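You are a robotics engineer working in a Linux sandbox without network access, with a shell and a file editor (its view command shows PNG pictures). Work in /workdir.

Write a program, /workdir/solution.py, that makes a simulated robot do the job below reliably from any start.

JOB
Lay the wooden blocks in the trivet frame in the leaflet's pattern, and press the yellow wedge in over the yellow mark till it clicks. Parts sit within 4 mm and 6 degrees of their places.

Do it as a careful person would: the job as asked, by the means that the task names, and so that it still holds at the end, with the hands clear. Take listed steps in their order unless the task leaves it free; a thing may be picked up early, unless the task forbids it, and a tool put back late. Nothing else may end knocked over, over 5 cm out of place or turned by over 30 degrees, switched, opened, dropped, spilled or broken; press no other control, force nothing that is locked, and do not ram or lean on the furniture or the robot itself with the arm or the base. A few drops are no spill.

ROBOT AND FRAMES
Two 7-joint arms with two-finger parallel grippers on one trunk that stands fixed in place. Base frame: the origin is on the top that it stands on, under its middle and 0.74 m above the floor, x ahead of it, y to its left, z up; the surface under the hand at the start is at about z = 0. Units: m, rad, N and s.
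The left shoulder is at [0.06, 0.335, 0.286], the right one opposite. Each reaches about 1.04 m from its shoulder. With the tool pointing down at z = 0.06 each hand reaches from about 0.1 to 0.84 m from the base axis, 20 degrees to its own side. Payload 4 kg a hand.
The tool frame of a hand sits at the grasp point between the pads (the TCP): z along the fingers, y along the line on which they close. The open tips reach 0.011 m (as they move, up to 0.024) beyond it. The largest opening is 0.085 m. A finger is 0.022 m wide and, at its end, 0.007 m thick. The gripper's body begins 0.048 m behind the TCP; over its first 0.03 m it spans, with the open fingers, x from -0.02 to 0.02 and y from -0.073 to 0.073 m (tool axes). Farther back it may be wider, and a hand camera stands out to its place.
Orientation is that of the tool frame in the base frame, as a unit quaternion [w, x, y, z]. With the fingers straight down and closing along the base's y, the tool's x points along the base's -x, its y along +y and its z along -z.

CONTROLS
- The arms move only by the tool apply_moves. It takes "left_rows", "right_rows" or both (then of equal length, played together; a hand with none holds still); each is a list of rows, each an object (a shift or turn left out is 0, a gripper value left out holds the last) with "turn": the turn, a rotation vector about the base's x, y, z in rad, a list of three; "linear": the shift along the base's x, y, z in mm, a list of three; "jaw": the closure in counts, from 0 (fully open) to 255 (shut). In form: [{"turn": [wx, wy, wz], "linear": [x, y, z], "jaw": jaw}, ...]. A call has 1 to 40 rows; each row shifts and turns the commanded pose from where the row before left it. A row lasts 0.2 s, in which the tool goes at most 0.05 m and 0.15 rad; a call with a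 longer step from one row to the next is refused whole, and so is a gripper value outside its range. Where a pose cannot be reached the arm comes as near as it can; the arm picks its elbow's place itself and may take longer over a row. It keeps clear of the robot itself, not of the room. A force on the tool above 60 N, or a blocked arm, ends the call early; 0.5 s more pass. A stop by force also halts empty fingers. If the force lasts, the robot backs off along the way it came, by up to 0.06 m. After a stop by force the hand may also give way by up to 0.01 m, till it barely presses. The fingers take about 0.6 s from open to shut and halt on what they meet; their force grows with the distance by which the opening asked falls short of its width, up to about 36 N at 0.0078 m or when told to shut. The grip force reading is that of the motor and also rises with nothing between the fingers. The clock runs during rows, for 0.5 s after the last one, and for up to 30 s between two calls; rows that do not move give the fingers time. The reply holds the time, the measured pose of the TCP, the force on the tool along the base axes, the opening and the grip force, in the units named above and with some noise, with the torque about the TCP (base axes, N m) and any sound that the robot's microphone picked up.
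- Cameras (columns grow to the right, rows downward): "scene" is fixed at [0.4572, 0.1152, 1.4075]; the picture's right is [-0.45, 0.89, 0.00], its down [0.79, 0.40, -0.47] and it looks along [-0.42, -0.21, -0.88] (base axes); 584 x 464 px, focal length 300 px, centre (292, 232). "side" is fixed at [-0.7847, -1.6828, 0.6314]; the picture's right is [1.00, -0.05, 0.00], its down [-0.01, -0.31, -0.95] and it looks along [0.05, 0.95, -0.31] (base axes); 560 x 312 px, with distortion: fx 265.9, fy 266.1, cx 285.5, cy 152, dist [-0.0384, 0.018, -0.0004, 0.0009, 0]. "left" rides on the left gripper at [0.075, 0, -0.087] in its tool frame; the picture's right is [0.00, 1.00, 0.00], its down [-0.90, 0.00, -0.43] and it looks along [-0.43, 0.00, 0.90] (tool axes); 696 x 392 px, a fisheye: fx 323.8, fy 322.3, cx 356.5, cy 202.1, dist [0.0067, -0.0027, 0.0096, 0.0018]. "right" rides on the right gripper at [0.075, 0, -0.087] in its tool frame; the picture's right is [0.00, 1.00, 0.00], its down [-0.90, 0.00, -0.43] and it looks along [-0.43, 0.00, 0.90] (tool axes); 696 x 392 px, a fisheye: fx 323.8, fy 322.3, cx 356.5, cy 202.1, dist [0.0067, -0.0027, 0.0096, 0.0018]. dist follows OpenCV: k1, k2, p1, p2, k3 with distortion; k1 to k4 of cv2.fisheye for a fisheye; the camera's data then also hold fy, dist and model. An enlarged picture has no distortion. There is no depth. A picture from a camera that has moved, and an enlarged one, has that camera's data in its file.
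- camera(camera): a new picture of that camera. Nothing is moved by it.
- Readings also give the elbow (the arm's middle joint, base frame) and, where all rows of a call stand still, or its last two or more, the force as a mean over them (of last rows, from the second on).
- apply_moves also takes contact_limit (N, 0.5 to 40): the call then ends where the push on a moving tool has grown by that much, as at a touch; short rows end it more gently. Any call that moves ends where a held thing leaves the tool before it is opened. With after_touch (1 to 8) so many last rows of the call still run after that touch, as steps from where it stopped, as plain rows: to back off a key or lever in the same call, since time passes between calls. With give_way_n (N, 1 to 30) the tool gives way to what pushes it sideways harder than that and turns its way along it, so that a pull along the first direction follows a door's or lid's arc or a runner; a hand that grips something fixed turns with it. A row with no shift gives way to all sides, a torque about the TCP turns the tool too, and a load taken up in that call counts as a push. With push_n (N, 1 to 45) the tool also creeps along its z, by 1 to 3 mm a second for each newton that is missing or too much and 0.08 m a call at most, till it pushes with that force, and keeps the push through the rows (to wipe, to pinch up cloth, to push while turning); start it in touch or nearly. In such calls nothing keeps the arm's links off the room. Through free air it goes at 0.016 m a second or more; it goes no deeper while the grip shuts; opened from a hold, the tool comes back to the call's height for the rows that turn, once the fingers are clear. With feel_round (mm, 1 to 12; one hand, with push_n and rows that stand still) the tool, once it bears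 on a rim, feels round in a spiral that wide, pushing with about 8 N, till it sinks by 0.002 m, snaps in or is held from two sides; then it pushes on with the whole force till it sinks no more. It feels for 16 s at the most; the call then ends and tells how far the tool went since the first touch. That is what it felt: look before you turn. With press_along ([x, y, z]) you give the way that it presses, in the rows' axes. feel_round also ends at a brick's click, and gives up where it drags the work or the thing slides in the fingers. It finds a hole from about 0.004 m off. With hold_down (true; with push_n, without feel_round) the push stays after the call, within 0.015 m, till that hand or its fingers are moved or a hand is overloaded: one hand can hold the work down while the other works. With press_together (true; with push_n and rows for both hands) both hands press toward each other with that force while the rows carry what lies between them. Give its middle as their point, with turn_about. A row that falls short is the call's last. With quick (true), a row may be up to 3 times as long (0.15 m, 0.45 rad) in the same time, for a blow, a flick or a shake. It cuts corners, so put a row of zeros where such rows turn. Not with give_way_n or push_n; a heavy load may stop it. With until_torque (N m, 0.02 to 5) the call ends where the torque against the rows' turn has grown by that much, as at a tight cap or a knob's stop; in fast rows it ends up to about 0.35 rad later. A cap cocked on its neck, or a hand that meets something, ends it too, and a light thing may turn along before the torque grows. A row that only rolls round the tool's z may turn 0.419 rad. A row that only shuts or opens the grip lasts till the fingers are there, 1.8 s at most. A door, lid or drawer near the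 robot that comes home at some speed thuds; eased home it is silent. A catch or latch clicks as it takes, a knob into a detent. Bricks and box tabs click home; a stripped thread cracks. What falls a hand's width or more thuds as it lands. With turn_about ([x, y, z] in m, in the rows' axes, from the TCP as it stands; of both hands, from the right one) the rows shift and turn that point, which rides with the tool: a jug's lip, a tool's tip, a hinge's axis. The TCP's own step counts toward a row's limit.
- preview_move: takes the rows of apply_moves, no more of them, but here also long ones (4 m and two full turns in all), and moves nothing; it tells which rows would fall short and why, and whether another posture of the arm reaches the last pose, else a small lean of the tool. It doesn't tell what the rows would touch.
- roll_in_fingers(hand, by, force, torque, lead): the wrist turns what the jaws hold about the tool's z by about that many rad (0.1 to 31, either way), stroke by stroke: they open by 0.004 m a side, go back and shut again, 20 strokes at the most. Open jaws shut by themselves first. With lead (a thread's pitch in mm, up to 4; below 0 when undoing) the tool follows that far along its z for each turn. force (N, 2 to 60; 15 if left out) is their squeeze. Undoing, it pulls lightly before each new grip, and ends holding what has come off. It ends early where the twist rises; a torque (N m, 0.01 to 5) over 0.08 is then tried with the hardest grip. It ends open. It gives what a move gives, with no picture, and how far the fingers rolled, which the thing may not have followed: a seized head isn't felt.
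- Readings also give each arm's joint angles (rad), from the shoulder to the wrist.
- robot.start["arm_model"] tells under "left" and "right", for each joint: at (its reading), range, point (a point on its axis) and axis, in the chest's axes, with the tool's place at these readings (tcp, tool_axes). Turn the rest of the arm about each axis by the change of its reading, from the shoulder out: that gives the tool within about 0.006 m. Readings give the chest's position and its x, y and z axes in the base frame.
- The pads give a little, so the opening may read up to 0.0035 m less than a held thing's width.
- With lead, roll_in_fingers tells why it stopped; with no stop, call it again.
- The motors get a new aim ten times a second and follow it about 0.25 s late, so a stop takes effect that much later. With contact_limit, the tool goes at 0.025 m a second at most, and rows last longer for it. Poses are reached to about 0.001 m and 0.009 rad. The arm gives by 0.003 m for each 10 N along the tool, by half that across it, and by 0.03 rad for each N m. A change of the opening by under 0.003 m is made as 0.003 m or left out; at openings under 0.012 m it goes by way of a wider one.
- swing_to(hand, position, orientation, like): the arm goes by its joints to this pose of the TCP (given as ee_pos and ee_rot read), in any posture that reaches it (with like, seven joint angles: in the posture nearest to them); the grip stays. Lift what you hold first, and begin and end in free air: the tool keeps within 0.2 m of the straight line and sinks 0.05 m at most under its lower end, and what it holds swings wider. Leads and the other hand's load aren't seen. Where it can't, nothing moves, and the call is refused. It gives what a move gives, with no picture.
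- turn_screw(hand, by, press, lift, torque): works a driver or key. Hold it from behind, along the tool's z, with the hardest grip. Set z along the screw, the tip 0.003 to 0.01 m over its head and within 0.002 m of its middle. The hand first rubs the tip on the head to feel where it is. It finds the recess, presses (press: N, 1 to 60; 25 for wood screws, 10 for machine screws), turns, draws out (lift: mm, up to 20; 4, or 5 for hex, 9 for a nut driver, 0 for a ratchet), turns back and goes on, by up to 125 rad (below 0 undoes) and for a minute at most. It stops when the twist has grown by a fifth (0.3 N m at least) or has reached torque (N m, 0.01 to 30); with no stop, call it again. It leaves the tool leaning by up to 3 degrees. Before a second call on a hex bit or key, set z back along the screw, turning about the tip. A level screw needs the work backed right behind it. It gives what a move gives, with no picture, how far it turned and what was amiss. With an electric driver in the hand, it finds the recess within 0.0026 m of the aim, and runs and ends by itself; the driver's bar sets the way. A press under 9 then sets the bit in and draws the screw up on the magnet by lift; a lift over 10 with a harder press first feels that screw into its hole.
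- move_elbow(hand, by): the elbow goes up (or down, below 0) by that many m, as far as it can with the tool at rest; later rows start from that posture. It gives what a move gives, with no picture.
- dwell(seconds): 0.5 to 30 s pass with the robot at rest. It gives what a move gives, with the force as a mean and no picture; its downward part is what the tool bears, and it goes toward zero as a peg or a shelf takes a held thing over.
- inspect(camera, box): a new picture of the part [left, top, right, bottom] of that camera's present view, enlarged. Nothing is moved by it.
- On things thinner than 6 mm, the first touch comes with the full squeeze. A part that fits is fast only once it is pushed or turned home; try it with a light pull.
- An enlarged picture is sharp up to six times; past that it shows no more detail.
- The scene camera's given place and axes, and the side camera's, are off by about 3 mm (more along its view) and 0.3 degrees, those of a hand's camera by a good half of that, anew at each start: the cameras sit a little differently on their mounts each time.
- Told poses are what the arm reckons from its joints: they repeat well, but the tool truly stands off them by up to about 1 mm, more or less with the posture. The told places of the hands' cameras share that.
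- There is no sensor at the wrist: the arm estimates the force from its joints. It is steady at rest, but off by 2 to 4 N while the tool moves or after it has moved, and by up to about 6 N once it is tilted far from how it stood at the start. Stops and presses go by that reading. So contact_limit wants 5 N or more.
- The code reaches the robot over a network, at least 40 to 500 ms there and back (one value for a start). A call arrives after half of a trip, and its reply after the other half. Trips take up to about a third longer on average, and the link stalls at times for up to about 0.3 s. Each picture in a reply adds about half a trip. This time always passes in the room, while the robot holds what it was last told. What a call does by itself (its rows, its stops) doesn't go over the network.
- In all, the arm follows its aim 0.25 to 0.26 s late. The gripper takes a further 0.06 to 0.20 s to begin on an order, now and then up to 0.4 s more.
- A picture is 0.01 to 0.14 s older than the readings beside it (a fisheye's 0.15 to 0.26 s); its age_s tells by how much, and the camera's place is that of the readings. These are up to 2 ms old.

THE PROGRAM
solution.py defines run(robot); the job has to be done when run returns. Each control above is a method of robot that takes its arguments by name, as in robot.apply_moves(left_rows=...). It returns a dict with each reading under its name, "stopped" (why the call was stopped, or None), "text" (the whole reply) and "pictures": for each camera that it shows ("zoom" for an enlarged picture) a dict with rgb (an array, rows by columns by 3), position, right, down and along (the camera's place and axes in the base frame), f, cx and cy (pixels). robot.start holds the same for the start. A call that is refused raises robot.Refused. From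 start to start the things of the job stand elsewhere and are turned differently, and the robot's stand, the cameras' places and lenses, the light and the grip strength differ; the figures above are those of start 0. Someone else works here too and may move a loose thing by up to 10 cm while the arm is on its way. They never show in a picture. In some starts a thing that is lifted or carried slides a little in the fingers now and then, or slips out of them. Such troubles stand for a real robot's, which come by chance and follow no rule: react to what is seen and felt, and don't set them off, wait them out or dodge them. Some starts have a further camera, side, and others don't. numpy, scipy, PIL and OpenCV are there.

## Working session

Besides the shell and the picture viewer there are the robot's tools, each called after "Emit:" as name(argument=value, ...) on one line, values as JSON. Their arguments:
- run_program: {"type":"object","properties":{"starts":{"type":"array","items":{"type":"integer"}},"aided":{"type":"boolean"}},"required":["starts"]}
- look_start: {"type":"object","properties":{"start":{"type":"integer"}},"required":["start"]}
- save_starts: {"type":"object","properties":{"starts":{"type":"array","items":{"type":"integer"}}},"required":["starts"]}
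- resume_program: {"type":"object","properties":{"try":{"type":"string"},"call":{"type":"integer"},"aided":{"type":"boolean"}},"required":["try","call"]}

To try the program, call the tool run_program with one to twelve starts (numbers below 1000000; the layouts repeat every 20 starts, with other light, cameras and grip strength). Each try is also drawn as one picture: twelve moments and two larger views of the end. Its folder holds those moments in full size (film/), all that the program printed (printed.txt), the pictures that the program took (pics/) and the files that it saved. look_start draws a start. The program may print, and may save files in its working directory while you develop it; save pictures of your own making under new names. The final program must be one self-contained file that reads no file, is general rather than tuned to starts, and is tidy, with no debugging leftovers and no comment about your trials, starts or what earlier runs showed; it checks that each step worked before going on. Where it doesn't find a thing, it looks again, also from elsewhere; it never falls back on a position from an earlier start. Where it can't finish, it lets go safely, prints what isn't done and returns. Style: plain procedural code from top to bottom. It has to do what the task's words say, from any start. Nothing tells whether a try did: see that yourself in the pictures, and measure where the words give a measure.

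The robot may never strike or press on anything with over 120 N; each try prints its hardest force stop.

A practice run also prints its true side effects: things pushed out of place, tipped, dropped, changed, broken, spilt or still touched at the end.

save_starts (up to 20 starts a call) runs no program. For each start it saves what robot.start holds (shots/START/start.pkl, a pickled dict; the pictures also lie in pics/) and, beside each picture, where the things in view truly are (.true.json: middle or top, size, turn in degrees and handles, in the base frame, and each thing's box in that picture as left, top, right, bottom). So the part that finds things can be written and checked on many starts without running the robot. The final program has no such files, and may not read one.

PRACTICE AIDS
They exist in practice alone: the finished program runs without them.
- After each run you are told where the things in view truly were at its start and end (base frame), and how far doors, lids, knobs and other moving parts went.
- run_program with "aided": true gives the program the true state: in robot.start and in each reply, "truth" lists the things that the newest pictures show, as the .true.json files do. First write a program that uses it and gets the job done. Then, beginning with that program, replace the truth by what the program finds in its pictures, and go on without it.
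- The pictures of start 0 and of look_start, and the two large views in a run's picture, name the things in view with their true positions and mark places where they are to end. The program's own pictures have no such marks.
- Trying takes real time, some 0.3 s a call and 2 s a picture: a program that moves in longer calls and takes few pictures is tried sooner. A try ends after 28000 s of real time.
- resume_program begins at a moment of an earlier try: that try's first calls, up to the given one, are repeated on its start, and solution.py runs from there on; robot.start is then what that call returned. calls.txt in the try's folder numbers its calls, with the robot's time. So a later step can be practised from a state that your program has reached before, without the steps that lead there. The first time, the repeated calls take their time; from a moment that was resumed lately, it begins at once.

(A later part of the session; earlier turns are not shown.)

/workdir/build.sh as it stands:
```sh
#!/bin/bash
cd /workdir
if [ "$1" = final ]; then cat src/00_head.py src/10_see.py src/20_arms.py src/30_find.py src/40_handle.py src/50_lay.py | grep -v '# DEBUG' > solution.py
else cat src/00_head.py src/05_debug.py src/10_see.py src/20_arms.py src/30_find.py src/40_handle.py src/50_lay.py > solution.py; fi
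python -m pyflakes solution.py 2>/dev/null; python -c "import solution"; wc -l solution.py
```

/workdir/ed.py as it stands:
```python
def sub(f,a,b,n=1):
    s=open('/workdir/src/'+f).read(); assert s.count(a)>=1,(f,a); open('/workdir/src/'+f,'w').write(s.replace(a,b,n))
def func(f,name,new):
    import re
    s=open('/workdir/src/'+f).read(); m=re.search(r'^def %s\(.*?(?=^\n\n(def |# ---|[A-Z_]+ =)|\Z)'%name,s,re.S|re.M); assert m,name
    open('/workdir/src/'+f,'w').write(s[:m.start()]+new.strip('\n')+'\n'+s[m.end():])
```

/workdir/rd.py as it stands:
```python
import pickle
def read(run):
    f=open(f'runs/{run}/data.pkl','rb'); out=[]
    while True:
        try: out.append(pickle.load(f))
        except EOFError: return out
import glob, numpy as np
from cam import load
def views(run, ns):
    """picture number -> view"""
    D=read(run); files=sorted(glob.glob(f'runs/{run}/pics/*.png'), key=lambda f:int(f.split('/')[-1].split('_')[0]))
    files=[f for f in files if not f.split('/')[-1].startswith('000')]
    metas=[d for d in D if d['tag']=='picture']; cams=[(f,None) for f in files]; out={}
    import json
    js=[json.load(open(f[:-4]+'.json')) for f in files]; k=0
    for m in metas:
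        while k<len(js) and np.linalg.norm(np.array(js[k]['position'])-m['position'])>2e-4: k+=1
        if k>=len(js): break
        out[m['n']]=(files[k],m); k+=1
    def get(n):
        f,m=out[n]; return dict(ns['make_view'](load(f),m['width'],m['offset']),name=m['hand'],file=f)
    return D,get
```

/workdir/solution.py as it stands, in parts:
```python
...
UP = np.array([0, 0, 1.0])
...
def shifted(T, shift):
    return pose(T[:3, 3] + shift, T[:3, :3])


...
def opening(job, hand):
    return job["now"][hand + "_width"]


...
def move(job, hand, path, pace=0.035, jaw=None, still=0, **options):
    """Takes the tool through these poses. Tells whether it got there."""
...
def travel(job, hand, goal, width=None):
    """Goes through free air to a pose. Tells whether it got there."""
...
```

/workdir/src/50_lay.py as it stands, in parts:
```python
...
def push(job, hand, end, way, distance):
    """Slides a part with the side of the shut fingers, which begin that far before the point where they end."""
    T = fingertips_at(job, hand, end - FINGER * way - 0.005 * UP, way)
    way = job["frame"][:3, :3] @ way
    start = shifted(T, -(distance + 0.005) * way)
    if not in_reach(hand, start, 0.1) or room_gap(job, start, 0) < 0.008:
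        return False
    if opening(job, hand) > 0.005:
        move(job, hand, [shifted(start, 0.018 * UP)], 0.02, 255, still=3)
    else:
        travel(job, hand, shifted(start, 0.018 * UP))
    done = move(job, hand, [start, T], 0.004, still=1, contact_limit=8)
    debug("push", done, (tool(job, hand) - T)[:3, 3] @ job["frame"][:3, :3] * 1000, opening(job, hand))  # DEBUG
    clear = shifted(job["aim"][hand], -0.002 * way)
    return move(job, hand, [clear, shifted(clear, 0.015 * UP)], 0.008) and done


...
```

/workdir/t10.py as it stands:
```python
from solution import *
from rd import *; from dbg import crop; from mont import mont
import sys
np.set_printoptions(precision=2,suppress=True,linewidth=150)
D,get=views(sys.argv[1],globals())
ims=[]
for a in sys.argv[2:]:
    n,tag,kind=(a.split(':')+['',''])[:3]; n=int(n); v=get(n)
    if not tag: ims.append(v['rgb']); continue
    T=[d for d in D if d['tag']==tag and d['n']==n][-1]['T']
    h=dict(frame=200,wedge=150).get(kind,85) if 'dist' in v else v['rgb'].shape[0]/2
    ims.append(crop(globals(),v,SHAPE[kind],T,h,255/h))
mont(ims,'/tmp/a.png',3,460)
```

Emit:
run_program(starts=[140,141,142,143,145,146,148,149,153,155,156,159], aided=false)

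```text
start 140: the program ran to its end; ended at 1141 s after 601 calls; force stops 0; side effects: none; picture: runs/028_start140/film.png
truly, at the start (base frame, m): trivet frame middle [0.267, -0.024, 0.017], turned -7.0 degrees; long walnut block middle [0.252, -0.417, 0.021], turned -150.0 degrees; long maple block middle [0.356, -0.156, 0.021], turned -95.0 degrees; long cherry block middle [0.453, -0.32, 0.021], turned -66.0 degrees; square maple block middle [0.217, 0.33, 0.021], turned 62.0 degrees; long cherry block middle [0.344, 0.323, 0.021], turned 168.0 degrees; long walnut block middle [0.339, -0.239, 0.021], turned 48.0 degrees; square maple block middle [0.264, -0.247, 0.021], turned -163.0 degrees; square cherry block middle [0.286, 0.148, 0.021], turned -165.0 degrees; long walnut block middle [0.136, 0.24, 0.011], turned -13.0 degrees; long maple block middle [0.387, -0.397, 0.021], turned -28.0 degrees; square cherry block middle [0.3, 0.26, 0.021], turned -94.0 degrees; long maple block middle [0.489, 0.063, 0.021], turned 96.0 degrees; long cherry block middle [0.424, 0.028, 0.021], turned -111.0 degrees; long walnut block middle [0.172, -0.303, 0.017], turned 16.0 degrees; locking wedge middle [0.43, -0.097, 0.017], turned 30.0 degrees
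truly, at the end (base frame, m): trivet frame middle [0.267, -0.024, 0.017], turned -7.0 degrees; long walnut block middle [0.205, 0.029, 0.027], turned 173.0 degrees; long maple block middle [0.265, 0.022, 0.028], turned -7.0 degrees; long cherry block middle [0.231, -0.004, 0.027], turned -7.0 degrees; square maple block middle [0.335, -0.016, 0.029], turned -7.0 degrees; long cherry block middle [0.254, -0.067, 0.028], turned 173.0 degrees; long walnut block middle [0.291, -0.011, 0.028], turned -7.0 degrees; square maple block middle [0.187, 0.002, 0.027], turned 173.0 degrees; square cherry block middle [0.331, -0.046, 0.029], turned 173.0 degrees; long walnut block middle [0.228, -0.033, 0.027], turned -7.0 degrees; long maple block middle [0.194, -0.059, 0.027], turned -7.0 degrees; square cherry block middle [0.183, -0.028, 0.027], turned -97.0 degrees; long maple block middle [0.287, -0.04, 0.028], turned 173.0 degrees; long cherry block middle [0.324, 0.015, 0.029], turned 173.0 degrees; long walnut block middle [0.313, -0.074, 0.029], turned 173.0 degrees; locking wedge middle [0.356, -0.034, 0.029], turned 173.0 degrees
filled 15 pictures 146

start 141: the program ran to its end; ended at 1024 s after 537 calls; force stops 0; side effects: none; picture: runs/028_start141/film.png
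truly, at the start (base frame, m): trivet frame middle [0.266, -0.014, 0.017], turned 2.0 degrees; long walnut block middle [0.406, -0.363, 0.021], turned -18.0 degrees; long maple block middle [0.365, -0.22, 0.021], turned -93.0 degrees; long cherry block middle [0.3, -0.22, 0.021], turned -91.0 degrees; square maple block middle [0.229, 0.287, 0.021], turned 14.0 degrees; long cherry block middle [0.385, 0.257, 0.021], turned -89.0 degrees; long walnut block middle [0.43, -0.22, 0.021], turned -84.0 degrees; square maple block middle [0.176, -0.343, 0.015], turned -19.0 degrees; square cherry block middle [0.3, 0.114, 0.021], turned -98.0 degrees; long walnut block middle [0.218, 0.203, 0.021], turned -141.0 degrees; long maple block middle [0.309, -0.372, 0.021], turned 19.0 degrees; square cherry block middle [0.284, 0.335, 0.021], turned 174.0 degrees; long maple block middle [0.365, 0.16, 0.021], turned -89.0 degrees; long cherry block middle [0.456, -0.132, 0.021], turned -137.0 degrees; long walnut block middle [0.189, -0.274, 0.02], turned -26.0 degrees; locking wedge middle [0.452, 0.018, 0.017], turned 135.0 degrees
truly, at the end (base frame, m): trivet frame middle [0.266, -0.014, 0.017], turned 2.0 degrees; long walnut block middle [0.197, 0.029, 0.027], turned 2.0 degrees; long maple block middle [0.288, -0.027, 0.028], turned 2.0 degrees; long cherry block middle [0.26, -0.059, 0.028], turned -178.0 degrees; square maple block middle [0.183, -0.001, 0.027], turned -88.0 degrees; long cherry block middle [0.228, 0.0, 0.027], turned -178.0 degrees; long walnut block middle [0.287, 0.002, 0.028], turned 2.0 degrees; square maple block middle [0.332, 0.004, 0.029], turned 92.0 degrees; square cherry block middle [0.184, -0.031, 0.027], turned -88.0 degrees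; long walnut block middle [0.229, -0.029, 0.027], turned -178.0 degrees; long maple block middle [0.256, 0.031, 0.028], turned 2.0 degrees; square cherry block middle [0.333, -0.026, 0.029], turned 92.0 degrees; long maple block middle [0.2, -0.061, 0.027], turned -178.0 degrees; long cherry block middle [0.316, 0.033, 0.029], turned -178.0 degrees; long walnut block middle [0.319, -0.057, 0.029], turned -178.0 degrees; locking wedge middle [0.356, -0.011, 0.029], turned -178.0 degrees
filled 15 pictures 127

start 142: the program ran to its end; ended at 776 s after 434 calls; force stops 0; side effects: none; picture: runs/028_start142/film.png
truly, at the start (base frame, m): trivet frame middle [0.231, -0.196, 0.019], turned 114.0 degrees; long walnut block middle [0.338, -0.457, 0.021], turned 79.0 degrees; long maple block middle [0.415, -0.25, 0.021], turned -170.0 degrees; long cherry block middle [0.449, -0.39, 0.021], turned -161.0 degrees; square maple block middle [0.258, 0.311, 0.021], turned 85.0 degrees; long cherry block middle [0.396, 0.216, 0.021], turned 135.0 degrees; long walnut block middle [0.48, -0.093, 0.021], turned -49.0 degrees; square maple block middle [0.153, -0.383, 0.011], turned 155.0 degrees; square cherry block middle [0.301, 0.046, 0.021], turned -47.0 degrees; long walnut block middle [0.137, 0.167, 0.011], turned -84.0 degrees; long maple block middle [0.341, -0.372, 0.021], turned 124.0 degrees; square cherry block middle [0.298, 0.212, 0.021], turned -94.0 degrees; long maple block middle [0.398, 0.033, 0.021], turned 53.0 degrees; long cherry block middle [0.394, 0.115, 0.021], turned -122.0 degrees; long walnut block middle [0.207, -0.373, 0.021], turned -81.0 degrees; locking wedge middle [0.419, -0.078, 0.021], turned 0.0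 degrees
truly, at the end (base frame, m): trivet frame middle [0.231, -0.196, 0.019], turned 114.0 degrees; long walnut block middle [0.208, -0.182, 0.029], turned 114.0 degrees; long maple block middle [0.192, -0.221, 0.029], turned -66.0 degrees; long cherry block middle [0.275, -0.185, 0.029], turned 114.0 degrees; square maple block middle [0.25, -0.278, 0.029], turned -66.0 degrees; long cherry block middle [0.168, -0.167, 0.029], turned 114.0 degrees; long walnut block middle [0.216, -0.276, 0.029], turned 114.0 degrees; square maple block middle [0.19, -0.141, 0.029], turned 24.0 degrees; square cherry block middle [0.277, -0.266, 0.029], turned -66.0 degrees; long walnut block middle [0.251, -0.131, 0.029], turned -66.0 degrees; long maple block middle [0.299, -0.24, 0.029], turned 114.0 degrees; square cherry block middle [0.217, -0.129, 0.029], turned -156.0 degrees; long maple block middle [0.235, -0.17, 0.029], turned -66.0 degrees; long cherry block middle [0.232, -0.237, 0.029], turned 114.0 degrees; long walnut block middle [0.259, -0.225, 0.029], turned -66.0 degrees; locking wedge middle [0.195, -0.114, 0.029], turned -66.0 degrees
filled 15 pictures 88

start 143: the program ran to its end; ended at 861 s after 481 calls; force stops 0; side effects: none; picture: runs/028_start143/film.png
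truly, at the start (base frame, m): trivet frame middle [0.285, 0.07, 0.019], turned -90.0 degrees; long walnut block middle [0.358, -0.285, 0.021], turned 77.0 degrees; long maple block middle [0.365, -0.12, 0.021], turned -93.0 degrees; long cherry block middle [0.309, -0.12, 0.021], turned -95.0 degrees; square maple block middle [0.145, 0.396, 0.011], turned 143.0 degrees; long cherry block middle [0.427, 0.382, 0.021], turned 39.0 degrees; long walnut block middle [0.449, -0.132, 0.021], turned 154.0 degrees; square maple block middle [0.259, -0.303, 0.021], turned -58.0 degrees; square cherry block middle [0.282, 0.307, 0.021], turned -37.0 degrees; long walnut block middle [0.173, 0.24, 0.016], turned -109.0 degrees; long maple block middle [0.435, -0.231, 0.021], turned 18.0 degrees; square cherry block middle [0.296, 0.386, 0.021], turned 79.0 degrees; long maple block middle [0.468, 0.249, 0.021], turned -2.0 degrees; long cherry block middle [0.419, 0.177, 0.021], turned -151.0 degrees; long walnut block middle [0.245, -0.131, 0.021], turned -97.0 degrees; locking wedge middle [0.449, 0.002, 0.017], turned -129.0 degrees
truly, at the end (base frame, m): trivet frame middle [0.285, 0.07, 0.019], turned -90.0 degrees; long walnut block middle [0.271, 0.107, 0.029], turned 90.0 degrees; long maple block middle [0.331, 0.078, 0.029], turned -90.0 degrees; long cherry block middle [0.331, 0.018, 0.029], turned -90.0 degrees; square maple block middle [0.301, 0.002, 0.029], turned 90.0 degrees; long cherry block middle [0.301, 0.108, 0.029], turned -90.0 degrees; long walnut block middle [0.331, 0.138, 0.029], turned 90.0 degrees; square maple block middle [0.301, 0.153, 0.029], turned -90.0 degrees; square cherry block middle [0.271, 0.003, 0.029], turned -180.0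 degrees; long walnut block middle [0.24, 0.018, 0.029], turned 90.0 degrees; long maple block middle [0.271, 0.048, 0.029], turned 90.0 degrees; square cherry block middle [0.271, 0.153, 0.029], turned -90.0 degrees; long maple block middle [0.24, 0.137, 0.029], turned -90.0 degrees; long cherry block middle [0.241, 0.078, 0.029], turned 90.0 degrees; long walnut block middle [0.301, 0.048, 0.029], turned -90.0 degrees; locking wedge middle [0.285, -0.02, 0.029], turned -90.0 degrees
filled 15 pictures 102

start 145: the program ran to its end; ended at 833 s after 441 calls; force stops 0; side effects: none; picture: runs/028_start145/film.png
truly, at the start (base frame, m): trivet frame middle [0.285, -0.13, 0.019], turned -90.0 degrees; long walnut block middle [0.259, -0.516, 0.021], turned -124.0 degrees; long maple block middle [0.459, -0.206, 0.021], turned 90.0 degrees; long cherry block middle [0.296, -0.297, 0.021], turned -113.0 degrees; square maple block middle [0.147, 0.15, 0.011], turned -80.0 degrees; long cherry block middle [0.307, 0.239, 0.021], turned -38.0 degrees; long walnut block middle [0.384, -0.283, 0.021], turned -66.0 degrees; square maple block middle [0.159, -0.316, 0.011], turned 104.0 degrees; square cherry block middle [0.31, 0.037, 0.021], turned 76.0 degrees; long walnut block middle [0.222, 0.233, 0.021], turned -63.0 degrees; long maple block middle [0.394, -0.512, 0.021], turned -106.0 degrees; square cherry block middle [0.296, 0.088, 0.021], turned 1.0 degrees; long maple block middle [0.431, -0.021, 0.021], turned 12.0 degrees; long cherry block middle [0.395, 0.056, 0.021], turned 44.0 degrees; long walnut block middle [0.157, -0.457, 0.011], turned 144.0 degrees; locking wedge middle [0.451, -0.107, 0.017], turned -101.0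 degrees
truly, at the end (base frame, m): trivet frame middle [0.285, -0.13, 0.019], turned -90.0 degrees; long walnut block middle [0.301, -0.152, 0.029], turned -90.0 degrees; long maple block middle [0.331, -0.123, 0.029], turned 90.0 degrees; long cherry block middle [0.24, -0.123, 0.029], turned -90.0 degrees; square maple block middle [0.301, -0.047, 0.029], turned -90.0 degrees; long cherry block middle [0.301, -0.092, 0.029], turned -90.0 degrees; long walnut block middle [0.331, -0.063, 0.029], turned -90.0 degrees; square maple block middle [0.301, -0.197, 0.029], turned 90.0 degrees; square cherry block middle [0.271, -0.047, 0.029], turned 0.0 degrees; long walnut block middle [0.271, -0.092, 0.029], turned -90.0 degrees; long maple block middle [0.24, -0.063, 0.029], turned 90.0 degrees; square cherry block middle [0.271, -0.198, 0.029], turned -90.0 degrees; long maple block middle [0.271, -0.152, 0.029], turned 90.0 degrees; long cherry block middle [0.331, -0.183, 0.029], turned 90.0 degrees; long walnut block middle [0.241, -0.183, 0.029], turned 90.0 degrees; locking wedge middle [0.285, -0.22, 0.029], turned -90.0 degrees
filled 15 pictures 92

start 146: the program ran to its end; ended at 976 s after 481 calls; force stops 0; side effects: none; picture: runs/028_start146/film.png
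truly, at the start (base frame, m): trivet frame middle [0.28, 0.131, 0.019], turned -88.0 degrees; long walnut block middle [0.358, -0.196, 0.021], turned -123.0 degrees; long maple block middle [0.367, -0.056, 0.021], turned -91.0 degrees; long cherry block middle [0.289, -0.072, 0.021], turned 169.0 degrees; square maple block middle [0.196, 0.501, 0.021], turned 117.0 degrees; long cherry block middle [0.42, 0.481, 0.021], turned 64.0 degrees; long walnut block middle [0.432, -0.053, 0.021], turned -82.0 degrees; square maple block middle [0.243, -0.219, 0.021], turned -153.0 degrees; square cherry block middle [0.283, 0.363, 0.021], turned -24.0 degrees; long walnut block middle [0.251, 0.495, 0.021], turned -95.0 degrees; long maple block middle [0.435, -0.2, 0.021], turned 173.0 degrees; square cherry block middle [0.284, 0.422, 0.021], turned -92.0 degrees; long maple block middle [0.431, 0.223, 0.021], turned 158.0 degrees; long cherry block middle [0.463, 0.348, 0.021], turned 0.0 degrees; long walnut block middle [0.172, -0.096, 0.016], turned -18.0 degrees; locking wedge middle [0.485, -0.032, 0.017], turned 10.0 degrees
truly, at the end (base frame, m): trivet frame middle [0.28, 0.131, 0.019], turned -88.0 degrees; long walnut block middle [0.323, 0.2, 0.029], turned -88.0 degrees; long maple block middle [0.233, 0.197, 0.029], turned -88.0 degrees; long cherry block middle [0.328, 0.08, 0.029], turned 92.0 degrees; square maple block middle [0.298, 0.064, 0.029], turned 92.0 degrees; long cherry block middle [0.294, 0.169, 0.029], turned 92.0 degrees; long walnut block middle [0.297, 0.109, 0.029], turned -88.0 degrees; square maple block middle [0.293, 0.213, 0.029], turned -88.0 degrees; square cherry block middle [0.268, 0.063, 0.029], turned -88.0 degrees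; long walnut block middle [0.237, 0.077, 0.029], turned 92.0 degrees; long maple block middle [0.325, 0.14, 0.029], turned -88.0 degrees; square cherry block middle [0.263, 0.213, 0.029], turned 2.0 degrees; long maple block middle [0.267, 0.108, 0.029], turned 92.0 degrees; long cherry block middle [0.236, 0.137, 0.029], turned -88.0 degrees; long walnut block middle [0.265, 0.168, 0.029], turned -88.0 degrees; locking wedge middle [0.284, 0.041, 0.029], turned -88.0 degrees
filled 15 pictures 96

start 148: the program ran to its end; ended at 1058 s after 511 calls; force stops 0; side effects: none; picture: runs/028_start148/film.png
truly, at the start (base frame, m): trivet frame middle [0.26, -0.058, 0.019], turned -70.0 degrees; long walnut block middle [0.383, -0.406, 0.021], turned 24.0 degrees; long maple block middle [0.48, -0.13, 0.021], turned 53.0 degrees; long cherry block middle [0.464, -0.334, 0.021], turned -68.0 degrees; square maple block middle [0.231, 0.347, 0.021], turned 107.0 degrees; long cherry block middle [0.392, 0.273, 0.021], turned -89.0 degrees; long walnut block middle [0.373, -0.234, 0.021], turned 50.0 degrees; square maple block middle [0.143, -0.251, 0.011], turned -64.0 degrees; square cherry block middle [0.284, 0.321, 0.021], turned 157.0 degrees; long walnut block middle [0.143, 0.252, 0.011], turned 58.0 degrees; long maple block middle [0.295, -0.356, 0.021], turned -115.0 degrees; square cherry block middle [0.281, 0.215, 0.021], turned 41.0 degrees; long maple block middle [0.333, 0.134, 0.021], turned -125.0 degrees; long cherry block middle [0.481, 0.166, 0.021], turned -103.0 degrees; long walnut block middle [0.251, -0.254, 0.021], turned -54.0 degrees; locking wedge middle [0.422, 0.059, 0.017], turned -145.0 degrees
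truly, at the end (base frame, m): trivet frame middle [0.26, -0.058, 0.019], turned -70.0 degrees; long walnut block middle [0.279, 0.021, 0.029], turned 110.0 degrees; long maple block middle [0.3, -0.035, 0.029], turned 110.0 degrees; long cherry block middle [0.321, -0.091, 0.029], turned -70.0 degrees; square maple block middle [0.298, -0.116, 0.029], turned 110.0 degrees; long cherry block middle [0.216, -0.067, 0.029], turned -70.0 degrees; long walnut block middle [0.283, -0.073, 0.029], turned -70.0 degrees; square maple block middle [0.246, 0.025, 0.029], turned -70.0 degrees; square cherry block middle [0.27, -0.126, 0.029], turned 20.0 degrees; long walnut block middle [0.237, -0.123, 0.029], turned 110.0 degrees; long maple block middle [0.195, -0.01, 0.029], turned -70.0 degrees; square cherry block middle [0.218, 0.014, 0.029], turned 20.0 degrees; long maple block middle [0.255, -0.084, 0.029], turned -69.0 degrees; long cherry block middle [0.262, -0.017, 0.029], turned -69.0 degrees; long walnut block middle [0.234, -0.028, 0.029], turned -69.0 degrees; locking wedge middle [0.291, -0.142, 0.029], turned -70.0 degrees
filled 15 pictures 112

start 149: the program ran to its end; ended at 838 s after 476 calls; force stops 0; side effects: none; picture: runs/028_start149/film.png
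truly, at the start (base frame, m): trivet frame middle [0.265, 0.03, 0.017], turned 178.0 degrees; long walnut block middle [0.273, -0.368, 0.021], turned 26.0 degrees; long maple block middle [0.41, -0.14, 0.021], turned 93.0 degrees; long cherry block middle [0.3, -0.198, 0.021], turned -15.0 degrees; square maple block middle [0.144, 0.175, 0.011], turned 42.0 degrees; long cherry block middle [0.433, 0.24, 0.021], turned -19.0 degrees; long walnut block middle [0.388, -0.229, 0.021], turned 52.0 degrees; square maple block middle [0.199, -0.354, 0.021], turned 161.0 degrees; square cherry block middle [0.3, 0.16, 0.021], turned -89.0 degrees; long walnut block middle [0.15, 0.242, 0.011], turned 143.0 degrees; long maple block middle [0.432, -0.333, 0.021], turned 143.0 degrees; square cherry block middle [0.29, 0.317, 0.021], turned 35.0 degrees; long maple block middle [0.365, 0.16, 0.021], turned -89.0 degrees; long cherry block middle [0.44, 0.17, 0.021], turned -46.0 degrees; long walnut block middle [0.141, -0.241, 0.011], turned -52.0 degrees; locking wedge middle [0.441, 0.039, 0.017], turned -26.0 degrees
truly, at the end (base frame, m): trivet frame middle [0.265, 0.03, 0.017], turned 178.0 degrees; long walnut block middle [0.303, 0.044, 0.028], turned 178.0 degrees; long maple block middle [0.271, -0.016, 0.028], turned 178.0 degrees; long cherry block middle [0.211, -0.014, 0.027], turned -2.0 degrees; square maple block middle [0.347, 0.012, 0.029], turned -2.0 degrees; long cherry block middle [0.302, 0.013, 0.028], turned -2.0 degrees; long walnut block middle [0.331, -0.018, 0.029], turned -2.0 degrees; square maple block middle [0.197, 0.017, 0.027], turned -92.0 degrees; square cherry block middle [0.348, 0.042, 0.029], turned -92.0 degrees; long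 walnut block middle [0.242, 0.015, 0.028], turned -2.0 degrees; long maple block middle [0.243, 0.045, 0.028], turned 178.0 degrees; square cherry block middle [0.198, 0.047, 0.027], turned -2.0 degrees; long maple block middle [0.334, 0.073, 0.029], turned -2.0 degrees; long cherry block middle [0.274, 0.075, 0.028], turned -2.0 degrees; long walnut block middle [0.214, 0.076, 0.027], turned -2.0 degrees; locking wedge middle [0.175, 0.033, 0.027], turned 178.0 degrees
filled 15 pictures 100

start 153: the program ran to its end; ended at 906 s after 467 calls; force stops 0; side effects: none; picture: runs/028_start153/film.png
truly, at the start (base frame, m): trivet frame middle [0.264, -0.075, 0.019], turned -132.0 degrees; long walnut block middle [0.365, -0.436, 0.021], turned -145.0 degrees; long maple block middle [0.432, -0.289, 0.021], turned 97.0 degrees; long cherry block middle [0.329, -0.349, 0.021], turned 23.0 degrees; square maple block middle [0.147, 0.189, 0.011], turned 9.0 degrees; long cherry block middle [0.397, 0.286, 0.021], turned 156.0 degrees; long walnut block middle [0.452, -0.187, 0.021], turned -106.0 degrees; square maple block middle [0.149, -0.399, 0.011], turned -61.0 degrees; square cherry block middle [0.313, 0.094, 0.021], turned 77.0 degrees; long walnut block middle [0.222, 0.272, 0.021], turned 130.0 degrees; long maple block middle [0.434, -0.378, 0.021], turned 0.0 degrees; square cherry block middle [0.291, 0.247, 0.021], turned -17.0 degrees; long maple block middle [0.365, 0.11, 0.021], turned -89.0 degrees; long cherry block middle [0.492, -0.007, 0.021], turned 100.0 degrees; long walnut block middle [0.238, -0.426, 0.021], turned 63.0 degrees; locking wedge middle [0.42, -0.08, 0.021], turned 0.0 degrees
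truly, at the end (base frame, m): trivet frame middle [0.264, -0.075, 0.019], turned -132.0 degrees; long walnut block middle [0.261, -0.102, 0.029], turned -132.0 degrees; long maple block middle [0.239, -0.082, 0.029], turned -132.0 degrees; long cherry block middle [0.301, -0.058, 0.029], turned 48.0 degrees; square maple block middle [0.331, -0.025, 0.029], turned 48.0 degrees; long cherry block middle [0.262, -0.144, 0.029], turned -132.0 degrees; long walnut block middle [0.343, -0.056, 0.029], turned -132.0 degrees; square maple block middle [0.23, -0.135, 0.029], turned -43.0 degrees; square cherry block middle [0.309, -0.005, 0.029], turned 48.0 degrees; long walnut block middle [0.279, -0.038, 0.029], turned 48.0 degrees; long maple block middle [0.303, -0.1, 0.029], turned 48.0 degrees; square cherry block middle [0.208, -0.115, 0.029], turned -132.0 degrees; long maple block middle [0.277, 0.005, 0.029], turned 47.0 degrees; long cherry block middle [0.237, -0.04, 0.029], turned 47.0 degrees; long walnut block middle [0.196, -0.084, 0.029], turned 47.0 degrees; locking wedge middle [0.203, -0.142, 0.029], turned 48.0 degrees
filled 15 pictures 109

start 155: the program ran to its end; ended at 728 s after 431 calls; force stops 0; side effects: none; picture: runs/028_start155/film.png
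truly, at the start (base frame, m): trivet frame middle [0.216, -0.002, 0.017], turned 1.0 degrees; long walnut block middle [0.268, -0.292, 0.021], turned 13.0 degrees; long maple block middle [0.4, -0.093, 0.021], turned -65.0 degrees; long cherry block middle [0.397, -0.264, 0.021], turned -104.0 degrees; square maple block middle [0.18, 0.348, 0.021], turned -136.0 degrees; long cherry block middle [0.379, 0.374, 0.021], turned -86.0 degrees; long walnut block middle [0.432, 0.015, 0.021], turned 137.0 degrees; square maple block middle [0.169, -0.356, 0.021], turned 162.0 degrees; square cherry block middle [0.259, 0.179, 0.021], turned 18.0 degrees; long walnut block middle [0.089, 0.215, 0.011], turned 168.0 degrees; long maple block middle [0.362, -0.355, 0.021], turned 19.0 degrees; square cherry block middle [0.25, 0.31, 0.021], turned -94.0 degrees; long maple block middle [0.316, 0.165, 0.021], turned 76.0 degrees; long cherry block middle [0.428, 0.223, 0.021], turned 124.0 degrees; long walnut block middle [0.203, -0.235, 0.021], turned 94.0 degrees; locking wedge middle [0.294, -0.16, 0.017], turned -10.0 degrees
truly, at the end (base frame, m): trivet frame middle [0.216, -0.002, 0.017], turned 1.0 degrees; long walnut block middle [0.178, -0.017, 0.027], turned -179.0 degrees; long maple block middle [0.238, -0.016, 0.028], turned 1.0 degrees; long cherry block middle [0.267, 0.044, 0.029], turned -179.0 degrees; square maple block middle [0.283, 0.015, 0.029], turned -179.0 degrees; long cherry block middle [0.209, -0.046, 0.028], turned -179.0 degrees; long walnut block middle [0.148, 0.043, 0.027], turned -179.0 degrees; square maple block middle [0.133, 0.013, 0.027], turned -89.0 degrees; square cherry block middle [0.133, -0.017, 0.027], turned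 1.0 degrees; long walnut block middle [0.269, -0.045, 0.029], turned 1.0 degrees; long maple block middle [0.207, 0.044, 0.028], turned 1.0 degrees; square cherry block middle [0.283, -0.015, 0.029], turned -179.0 degrees; long maple block middle [0.149, -0.048, 0.027], turned 1.0 degrees; long cherry block middle [0.178, 0.013, 0.027], turned -179.0 degrees; long walnut block middle [0.238, 0.014, 0.028], turned -179.0 degrees; locking wedge middle [0.306, 0.0, 0.029], turned -179.0 degrees
filled 15 pictures 87

start 156: the program ran to its end; ended at 878 s after 452 calls; force stops 0; side effects: none; picture: runs/028_start156/film.png
truly, at the start (base frame, m): trivet frame middle [0.285, -0.03, 0.019], turned -90.0 degrees; long walnut block middle [0.33, -0.404, 0.021], turned 13.0 degrees; long maple block middle [0.474, -0.239, 0.021], turned -123.0 degrees; long cherry block middle [0.3, -0.22, 0.021], turned -91.0 degrees; square maple block middle [0.172, 0.191, 0.015], turned 138.0 degrees; long cherry block middle [0.371, 0.241, 0.021], turned -175.0 degrees; long walnut block middle [0.476, -0.044, 0.021], turned 16.0 degrees; square maple block middle [0.175, -0.372, 0.011], turned 6.0 degrees; square cherry block middle [0.3, 0.16, 0.021], turned -89.0 degrees; long walnut block middle [0.168, 0.329, 0.011], turned 80.0 degrees; long maple block middle [0.371, -0.321, 0.021], turned -97.0 degrees; square cherry block middle [0.293, 0.213, 0.021], turned 158.0 degrees; long maple block middle [0.377, 0.171, 0.021], turned -79.0 degrees; long cherry block middle [0.461, 0.077, 0.021], turned 6.0 degrees; long walnut block middle [0.235, -0.228, 0.021], turned 160.0 degrees; locking wedge middle [0.396, 0.053, 0.017], turned -174.0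 degrees
truly, at the end (base frame, m): trivet frame middle [0.285, -0.03, 0.019], turned -90.0 degrees; long walnut block middle [0.301, -0.053, 0.029], turned 90.0 degrees; long maple block middle [0.241, 0.037, 0.029], turned -90.0 degrees; long cherry block middle [0.331, -0.083, 0.029], turned -90.0 degrees; square maple block middle [0.301, -0.098, 0.029], turned 0.0 degrees; long cherry block middle [0.241, -0.023, 0.029], turned 90.0 degrees; long walnut block middle [0.331, 0.038, 0.029], turned 90.0 degrees; square maple block middle [0.301, 0.053, 0.029], turned 0.0 degrees; square cherry block middle [0.271, 0.053, 0.029], turned -180.0 degrees; long walnut block middle [0.241, -0.082, 0.029], turned 90.0 degrees; long maple block middle [0.331, -0.022, 0.029], turned -90.0 degrees; square cherry block middle [0.271, -0.098, 0.029], turned -180.0 degrees; long maple block middle [0.271, -0.052, 0.029], turned -90.0 degrees; long cherry block middle [0.301, 0.008, 0.029], turned 90.0 degrees; long walnut block middle [0.271, 0.008, 0.029], turned -90.0 degrees; locking wedge middle [0.285, -0.12, 0.029], turned -90.0 degrees
filled 15 pictures 97

start 159: the program ran to its end; ended at 846 s after 416 calls; force stops 0; side effects: none; picture: runs/028_start159/film.png
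truly, at the start (base frame, m): trivet frame middle [0.285, -0.08, 0.019], turned -90.0 degrees; long walnut block middle [0.374, -0.423, 0.021], turned -108.0 degrees; long maple block middle [0.473, -0.105, 0.021], turned -139.0 degrees; long cherry block middle [0.3, -0.27, 0.021], turned -91.0 degrees; square maple block middle [0.158, 0.2, 0.011], turned -43.0 degrees; long cherry block middle [0.428, 0.252, 0.021], turned -139.0 degrees; long walnut block middle [0.422, -0.219, 0.021], turned 46.0 degrees; square maple block middle [0.233, -0.416, 0.021], turned 173.0 degrees; square cherry block middle [0.311, 0.107, 0.021], turned -84.0 degrees; long walnut block middle [0.205, 0.106, 0.021], turned -93.0 degrees; long maple block middle [0.318, -0.437, 0.021], turned -95.0 degrees; square cherry block middle [0.29, 0.191, 0.021], turned 86.0 degrees; long maple block middle [0.444, 0.032, 0.021], turned 52.0 degrees; long cherry block middle [0.374, 0.091, 0.021], turned -69.0 degrees; long walnut block middle [0.168, -0.32, 0.016], turned -49.0 degrees; locking wedge middle [0.42, -0.08, 0.021], turned 0.0 degrees
truly, at the end (base frame, m): trivet frame middle [0.285, -0.08, 0.019], turned -90.0 degrees; long walnut block middle [0.301, -0.102, 0.029], turned -90.0 degrees; long maple block middle [0.24, -0.013, 0.029], turned -90.0 degrees; long cherry block middle [0.331, -0.133, 0.029], turned -90.0 degrees; square maple block middle [0.301, 0.002, 0.029], turned 0.0 degrees; long cherry block middle [0.241, -0.073, 0.029], turned -90.0 degrees; long walnut block middle [0.331, -0.013, 0.029], turned 90.0 degrees; square maple block middle [0.301, -0.148, 0.029], turned 180.0 degrees; square cherry block middle [0.271, 0.003, 0.029], turned -90.0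 degrees; long walnut block middle [0.271, -0.042, 0.029], turned -90.0 degrees; long maple block middle [0.331, -0.073, 0.029], turned -90.0 degrees; square cherry block middle [0.271, -0.148, 0.029], turned 0.0 degrees; long maple block middle [0.271, -0.102, 0.029], turned 90.0 degrees; long cherry block middle [0.301, -0.042, 0.029], turned -90.0 degrees; long walnut block middle [0.241, -0.133, 0.029], turned -90.0 degrees; locking wedge middle [0.285, -0.17, 0.029], turned -90.0 degrees
filled 15 pictures 91
```

```bash
cd /workdir; for r in runs/028_start*; do echo "== $r $(grep -c 'heard: snap' $r/log.txt) snap; wedge pushes $(awk '/plan .* wedge/{on=1} on && $3=="push"' $r/log.txt | wc -l)"; grep -B2 "FAILED" $r/log.txt | grep -v "^--\|FAILED" | cut -c1-130; grep -E "down .* False|push False|dragged|felt|thud" $r/log.txt | cut -c1-130; done
```

```text
== runs/028_start140 1 snap; wedge pushes 0
150 p23 colour [0.247 0.158 -0.916] [4.5 3.2 0.8]
154 p23 reply right stopped in row 6 (right hand): the force on the tool changed by as much as was asked; the  []
697 p95 grip 0.0596 [0.629 -0.083 0.631]
700 p95 reply left stopped in row 1 (left hand): the held thing left the tool; the commanded pose is now the  []
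970 p129 grip 0.0212 [-0.694 0.224 0.496]
986 p130 offer 0.269 [-1.3 0.8 -1.5] [-0.2 2.7 -1.6]
== runs/028_start141 1 snap; wedge pushes 0
70 p13 grip 0.0597 [0.690 -0.310 -0.436]
76 p13 reply right stopped in row 16 (right hand): the held thing left the tool; the commanded pose is now th []
461 p63 reply right stopped in row 4 (right hand): the held thing left the tool; the commanded pose is now the []
461 p63 lost right 0
828 p107 reply right stopped in row 7 (right hand): the held thing left the tool; the commanded pose is now the []
828 p107 lost right 0
== runs/028_start142 1 snap; wedge pushes 0
== runs/028_start143 1 snap; wedge pushes 1
== runs/028_start145 1 snap; wedge pushes 1
490 p59 plan right long maple 0.916 0 [0.469 -0.337 -0.817]
503 p61 examine long maple right [0.506 -0.075 0.021] [-0.000 0.000 1.000] 0.35 [2.4 -1.0 -5.2]
== runs/028_start146 1 snap; wedge pushes 2
== runs/028_start148 1 snap; wedge pushes 1
370 p41 colour [0.123 0.296 0.274] [1.2 5.7 5.3]
376 p41 reply left stopped in row 6 (left hand): the force on the tool changed by as much as was asked; the c []
838 p91 reply left stopped in row 6 (left hand): the held thing left the tool; the commanded pose is now the  []
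838 p91 lost left 0.0078
== runs/028_start149 1 snap; wedge pushes 0
483 p59 grip 0.0595 [-0.818 0.184 -0.400]
487 p59 reply right stopped in row 5 (right hand): the held thing left the tool; the commanded pose is now the []
818 p99 down 7.31 False [0.3 0.1 3.3]
== runs/028_start153 1 snap; wedge pushes 0
153 p24 plan right long maple 0.298 0 [0.000 -0.000 -1.000]
159 p26 examine long maple right [0.434 -0.379 0.019] [0.000 -0.000 1.000] 0.459 [0.1 -1.2 -1.6]
== runs/028_start155 1 snap; wedge pushes 0
== runs/028_start156 1 snap; wedge pushes 3
== runs/028_start159 1 snap; wedge pushes 0
```

```bash
cd /workdir; p(){ echo "== $1"; awk -v a=$2 -v b=$3 '$1>=a && $1<=b' runs/028_start$1/log.txt | cut -c1-150; }; p 140 148 290 | head -14; p 148 368 500 | head -12; p 140 960 1141; python t10.py 028_start140 130:offer:wedge 130 23:examine:long
```

```text
== 140
150 p23 examine long walnut right [0.340 -0.239 0.020] [-0.000 0.000 1.000] 0.797 [-0.142 -0.391 -0.791]
150 p23 colour [0.247 0.158 -0.916] [4.5 3.2 0.8]
154 p23 reply right stopped in row 6 (right hand): the force on the tool changed by as much as was asked; the  []
155 p23 FAILED step
244 p41 survey 18 15 [0.267 -0.024 0.018]
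244 p41 state 0 243.90
244 p41 plan right long walnut 4.33 1 [-0.255 -0.149 -0.955]
269 p43 examine long walnut right [0.252 -0.418 0.020] [-0.000 -0.000 1.000] 0.869 [-0.5 -1.1 0.2]
269 p43 colour [0.233 0.127 -0.790] [4.1 2.8 0.9]
275 p43 grip 0.0296 [-0.454 -0.213 -0.258]
282 p44 slid -0.00527 [-0.463 -0.049 0.424] -0.547
282 p44 held 0.933 [-0.156 -0.042 0.057] [-0.023 -0.301 -0.051]
287 p44 aside [0.358 0.100 0.018]
== 148
370 p41 examine square maple left [0.233 0.347 0.022] [0.000 -0.000 1.000] 0.83 [-0.314 0.359 0.925]
370 p41 colour [0.123 0.296 0.274] [1.2 5.7 5.3]
376 p41 reply left stopped in row 6 (left hand): the force on the tool changed by as much as was asked; the c []
377 p41 FAILED step
407 p49 survey 8 9 [0.259 -0.059 0.017]
407 p49 state 6 407.10
407 p49 plan left square maple 4.58 1 [-0.281 -0.093 -0.955]
432 p51 examine square maple left [0.222 0.317 0.022] [-0.000 -0.000 1.000] 0.819 [-1.2 0.6 -0.6]
432 p51 colour [0.112 0.246 0.282] [1.6 5.2 4.8]
439 p51 grip 0.03 [-1.4 0.4 -0.5]
446 p52 slid 0.0295 [-1.9 0.1 2.3] -1.43
== 140
963 p129 examine wedge yellow right [0.431 -0.096 0.017] [0.000 -1.000 -0.000] 0.807 [-1.2 -0.2 1.5]
970 p129 grip 0.0212 [-0.694 0.224 0.496]
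986 p130 offer 0.269 [-1.3 0.8 -1.5] [-0.2 2.7 -1.6]
997 p130 FAILED step
1001 p131 slid 0.188 [-2.8 0.1 7.8] 2.69
1001 p131 held 0.739 [-2.8 0.1 7.8] [0.0 2.7 -0.1]
1006 p131 aside [0.439 0.021 0.016]
1038 p139 survey 8 1 [0.266 -0.024 0.018]
1038 p139 state 14 1038.00
1058 p141 examine wedge yellow left [0.438 0.020 0.018] [-0.000 -1.000 -0.000] 0.8 [-3.8 -0.2 1.7]
1058 p141 plan left wedge yellow 0.364 0 [-0.000 0.000 -1.000]
1063 p143 examine wedge yellow left [0.439 0.019 0.019] [0.000 -1.000 -0.000] 0.78 [0.372 -0.039 0.492]
1072 p143 grip 0.0212 [-0.565 0.334 -0.428]
1094 p144 offer 0.906 [-0.8 -0.6 -1.7] [-0.1 -1.4 -1.0]
1098 p144 grip 0.0137 [-0.933 0.228 0.126]
1111 p144 state 14 1110.60
1114 p145 slid 0.124 [0.6 0.1 3.4] 4
1114 p145 held 0.864 [0.6 0.1 3.4] [-0.0 4.0 -0.2]
1114 p145 frame 0.716 [1.2 -0.5 0.2] [-0.035 0.068 -0.161]
1118 p145 down 5.19 True [-0.844 0.451 -0.272]
1123 p146 frame 0.84 [-0.413 0.006 0.306] [-0.101 0.023 0.065]
1123 p146 slot 0.976 [0.2 -0.3 3.3] [-0.250 0.105 -0.474]
1127 p146 press -1.08 [0.4, -0.4, 3.3] False
1129 p146 press -1.28 [-0.7, -1.6, 10.5] False
1131 p146 reply right None ['heard: snap']
1131 p146 press -2.18 [-2.9, -3.1, 15.9] True
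```

View /tmp/a.png

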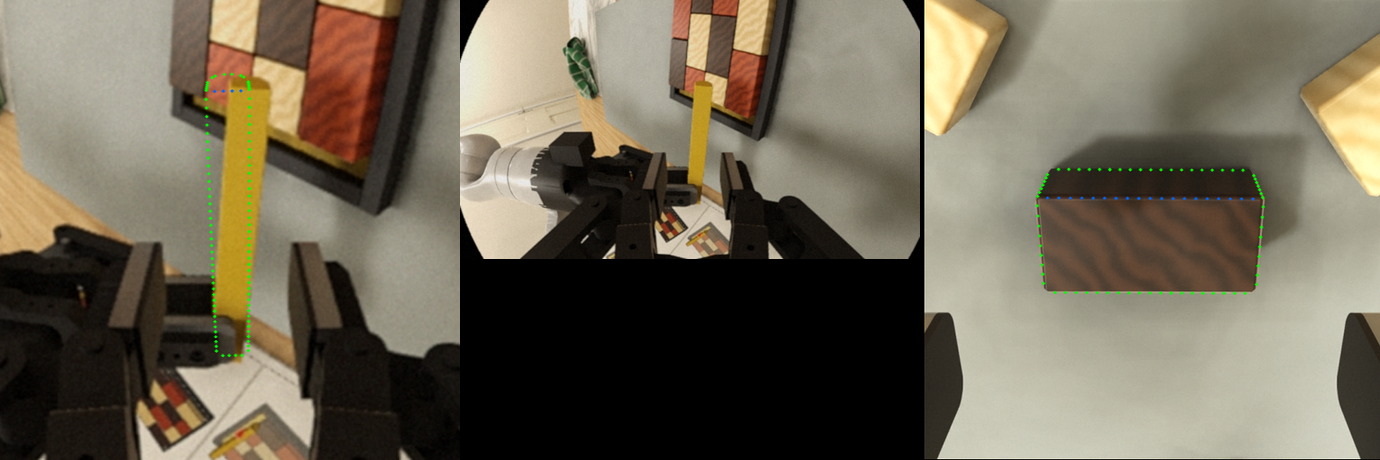

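```bash
cd /workdir; grep -h noroute runs/02[0-8]_start*/log.txt | awk '{print $NF}' | sort | uniq -c; python - <<'EOF'
from ed import sub
sub('50_lay.py','''    if opening(job, hand) > 0.005:
        move(job, hand, [shifted(start, 0.018 * UP)], 0.02, 255, still=3)
    else:
        travel(job, hand, shifted(start, 0.018 * UP))
''','''    above, shut = shifted(start, 0.018 * UP), opening(job, hand) <= 0.005
    if not (travel(job, hand, above) if shut else move(job, hand, [above], 0.02, 255, still=3)):
        return False
''')
EOF
./build.sh final && python lint.py; grep -n -i "debug\|DBG\|open(\|pickle\|truth" solution.py; sed -n '/^def set_in/,/^def locate/p;/^def fill/,$p' solution.py; grep -h "reply" runs/02[0-8]_start*/log.txt | grep -i "reach" | cut -c1-200 | head
```

```text
      1 0.116]
     23 0.200]
     29 0.310]
1552 solution.py
lines 1553 over 120 0 longest 120
undefined set()
def set_in(job, hand, slot):
    """Sets the held part down in the frame, a block a finger's thickness short of its place. Tells whether it did."""
    held, half, is_wedge = job["held"][hand], HALF[slot["kind"]], slot["kind"] == "wedge"
    short, aside = (0, 0) if is_wedge else (SHORT, -0.007)
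    ways, roll = ways_in(job, hand, slot, held["T"]), joint_angles(job, hand)[6]
    place = min(ways, key=lambda P: abs(joints(hand, job["frame"] @ P @ inv(held["T"]))[6] - roll))

    def tool_at(y, z):
        return job["frame"] @ shifted(place, [short, y, z]) @ inv(held["T"])

    if not (travel(job, hand, tool_at(aside, HOVER)) and holds(job, hand)):
        return False
    view = look(job, hand)
    if not (see_held(job, hand, view) and see_frame(job, view, [(view["tool"] @ held["T"], half + 0.001)])):
        return False
    if is_wedge and turned_over([view], view["tool"] @ held["T"]) is not None:
        held["T"] = held["T"] @ OVER
        return False
    depth = (job["frame"] @ place)[2, 3] + half[2] - lowest(carried(tool_at(0, 0), finger_boxes(held["width"])))
    low = depth - 0.0005 if is_wedge else max(0.001, depth - 0.006)
    last_row = slot["row"] == ROWS - 1
    if is_wedge:
        stops = [(0, low)]
    elif last_row:
        stops = [(aside, WALL + 0.005), (0.0015, WALL + 0.005), (0.0005, WALL + 0.004), (0.0005, low)]
    else:
        stops = [(aside, low), (0.0005, low)]
    path = [tool_at(*stop) for stop in stops]
    if move(job, hand, [tool_at(aside, 0.028)], 0.015, still=1):
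        if not move(job, hand, path, 0.004, still=1, contact_limit=7) and last_row:
            here = job["aim"][hand]  # A block that has met the row beside it is over its gap.
            move(job, hand, [shifted(here, (path[-1] - here)[2, 3] * UP)], 0.004, still=1, contact_limit=7)
    left = (tool(job, hand) - path[-1])[:3, 3]
    if not holds(job, hand):
        return False
    if left[2] > (0.005 if is_wedge else 0.003) or norm(left) > 0.007:
        move(job, hand, [tool_at(aside, HOVER)], 0.015)
        return False
    let_go(job, hand, 0.006)
    return move(job, hand, [shifted(job["aim"][hand], (depth + 0.007) * UP)], 0.01)


def fingertips_at(job, hand, point, across):
    """The nearest tool pose that has the shut tips at a point of the frame and shuts along a direction in it."""
    poses = [job["frame"] @ downward(point + fingertip(0) * UP, heading(across) + s * np.pi / 2) for s in (1, -1)]
    return min(poses, key=lambda T: norm(turn_between(job["aim"][hand], T)) + 10 * (not in_reach(hand, T, 0.1)))


def push(job, hand, end, way, distance):
    """Slides a part with the side of the shut fingers, which begin that far before the point where they end."""
    T = fingertips_at(job, hand, end - FINGER * way - 0.005 * UP, way)
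    way = job["frame"][:3, :3] @ way
    start = shifted(T, -(distance + 0.005) * way)
    if not in_reach(hand, start, 0.1) or room_gap(job, start, 0) < 0.008:
        return False
    above, shut = shifted(start, 0.018 * UP), opening(job, hand) <= 0.005
    if not (travel(job, hand, above) if shut else move(job, hand, [above], 0.02, 255, still=3)):
        return False
    done = move(job, hand, [start, T], 0.004, still=1, contact_limit=8)
    clear = shifted(job["aim"][hand], -0.002 * way)
    return move(job, hand, [clear, shifted(clear, 0.015 * UP)], 0.008) and done


def locate(job, view, slot):
def fill(job, slot):
    """Gets the right part into a slot. After any mishap it frees its hands and looks over the table again."""
    for _ in range(14):
        there = [part for part in job["parts"] if lies_near(job, part)]
        if slot["kind"] == "wedge" and not job["parts"] and not any(job["held"].values()):
            there = [dict(T=job["frame"] @ slot["T"])]
        if there:
            went_well = adopt(job, slot, there[0])
        else:
            hand = next((hand for hand in SIDE if holds(job, hand)), None) or fetch(job, slot)
            went_well = lay(job, hand, slot) if hand else any(lies_near(job, part) for part in job["parts"])
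        if slot["filled"]:
            return
        if not went_well:
            for hand in SIDE:
                set_down(job, hand)
            survey(job)
    raise RuntimeError(f"the {slot['wood']} {slot['kind']} could not be put in its place")


def run(robot):
    """Does the job, or says what is left of it, and ends with both hands empty and clear."""
    job = dict(robot=robot, now=robot.start, lens=robot.start["pictures"], aim={}, busy=None, held=dict.fromkeys(SIDE),
               offset={hand: np.zeros(3) for hand in SIDE}, grey={}, slots=[], parts=[], frame=None, level=[],
               leaflet=[], wall=[], failures=[], phantoms=[], colours=[])
    try:
        get_ready(job)
        survey(job)
        for slot in job["slots"]:
            fill(job, slot)
    except (RuntimeError, ValueError, robot.Refused) as trouble:
        left = [f"{slot['wood']} {slot['kind']}" for slot in job["slots"] if not slot["filled"]]
        print(f"Not finished: {trouble}. Still to be laid: {', '.join(left) or 'everything'}.")
        job["aim"] = {hand: tool(job, hand) for hand in SIDE}
    for hand in SIDE:
        set_down(job, hand)
        park(job, hand)
905 p108 reply left None ['left hand out of reach, approached as far as the arm can: row 13 (row 13: joint 4 at its end (1 is at the shoulder); short by 0.004 m and 0.052 rad)']
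906 p108 reply left None ['left hand out of reach, approached as far as the arm can: row 2 (row 2: joint 4 at its end (1 is at the shoulder); short by 0.004 m and 0.017 rad)']
921 p109 reply left None ['left hand out of reach, approached as far as the arm can: row 36 (row 36: joint 4, 7 at its end (1 is at the shoulder); short by 0.003 m and 0.07 rad)']
922 p109 reply left None ['left hand out of reach, approached as far as the arm can: row 2 (row 2: joint 4, 7 at its end (1 is at the shoulder); short by 0.005 m and 0.035 rad)']
932 p110 reply left None ['left hand out of reach, approached as far as the arm can: row 13 (row 13: joint 4, 7 at its end (1 is at the shoulder); short by 0.006 m and 0.122 rad)']
933 p110 reply left None ['left hand out of reach, approached as far as the arm can: row 2 (row 2: joint 4, 7 at its end (1 is at the shoulder); short by 0.005 m and 0.017 rad)']
1084 p130 reply left None ['left hand out of reach, approached as far as the arm can: row 1 (row 1: joint 4 at its end (1 is at the shoulder); short by 0.005 m and 0.0 rad)']
1095 p131 reply left None ['left hand out of reach, approached as far as the arm can: row 13 (row 13: joint 4, 7 at its end (1 is at the shoulder); short by 0.006 m and 0.122 rad)']
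1096 p131 reply left None ['left hand out of reach, approached as far as the arm can: row 2 (row 2: joint 4, 7 at its end (1 is at the shoulder); short by 0.005 m and 0.017 rad)']
1105 p132 reply left None ['left hand out of reach, approached as far as the arm can: row 13 (row 13: joint 4 at its end (1 is at the shoulder); short by 0.006 m and 0.122 rad)']
```

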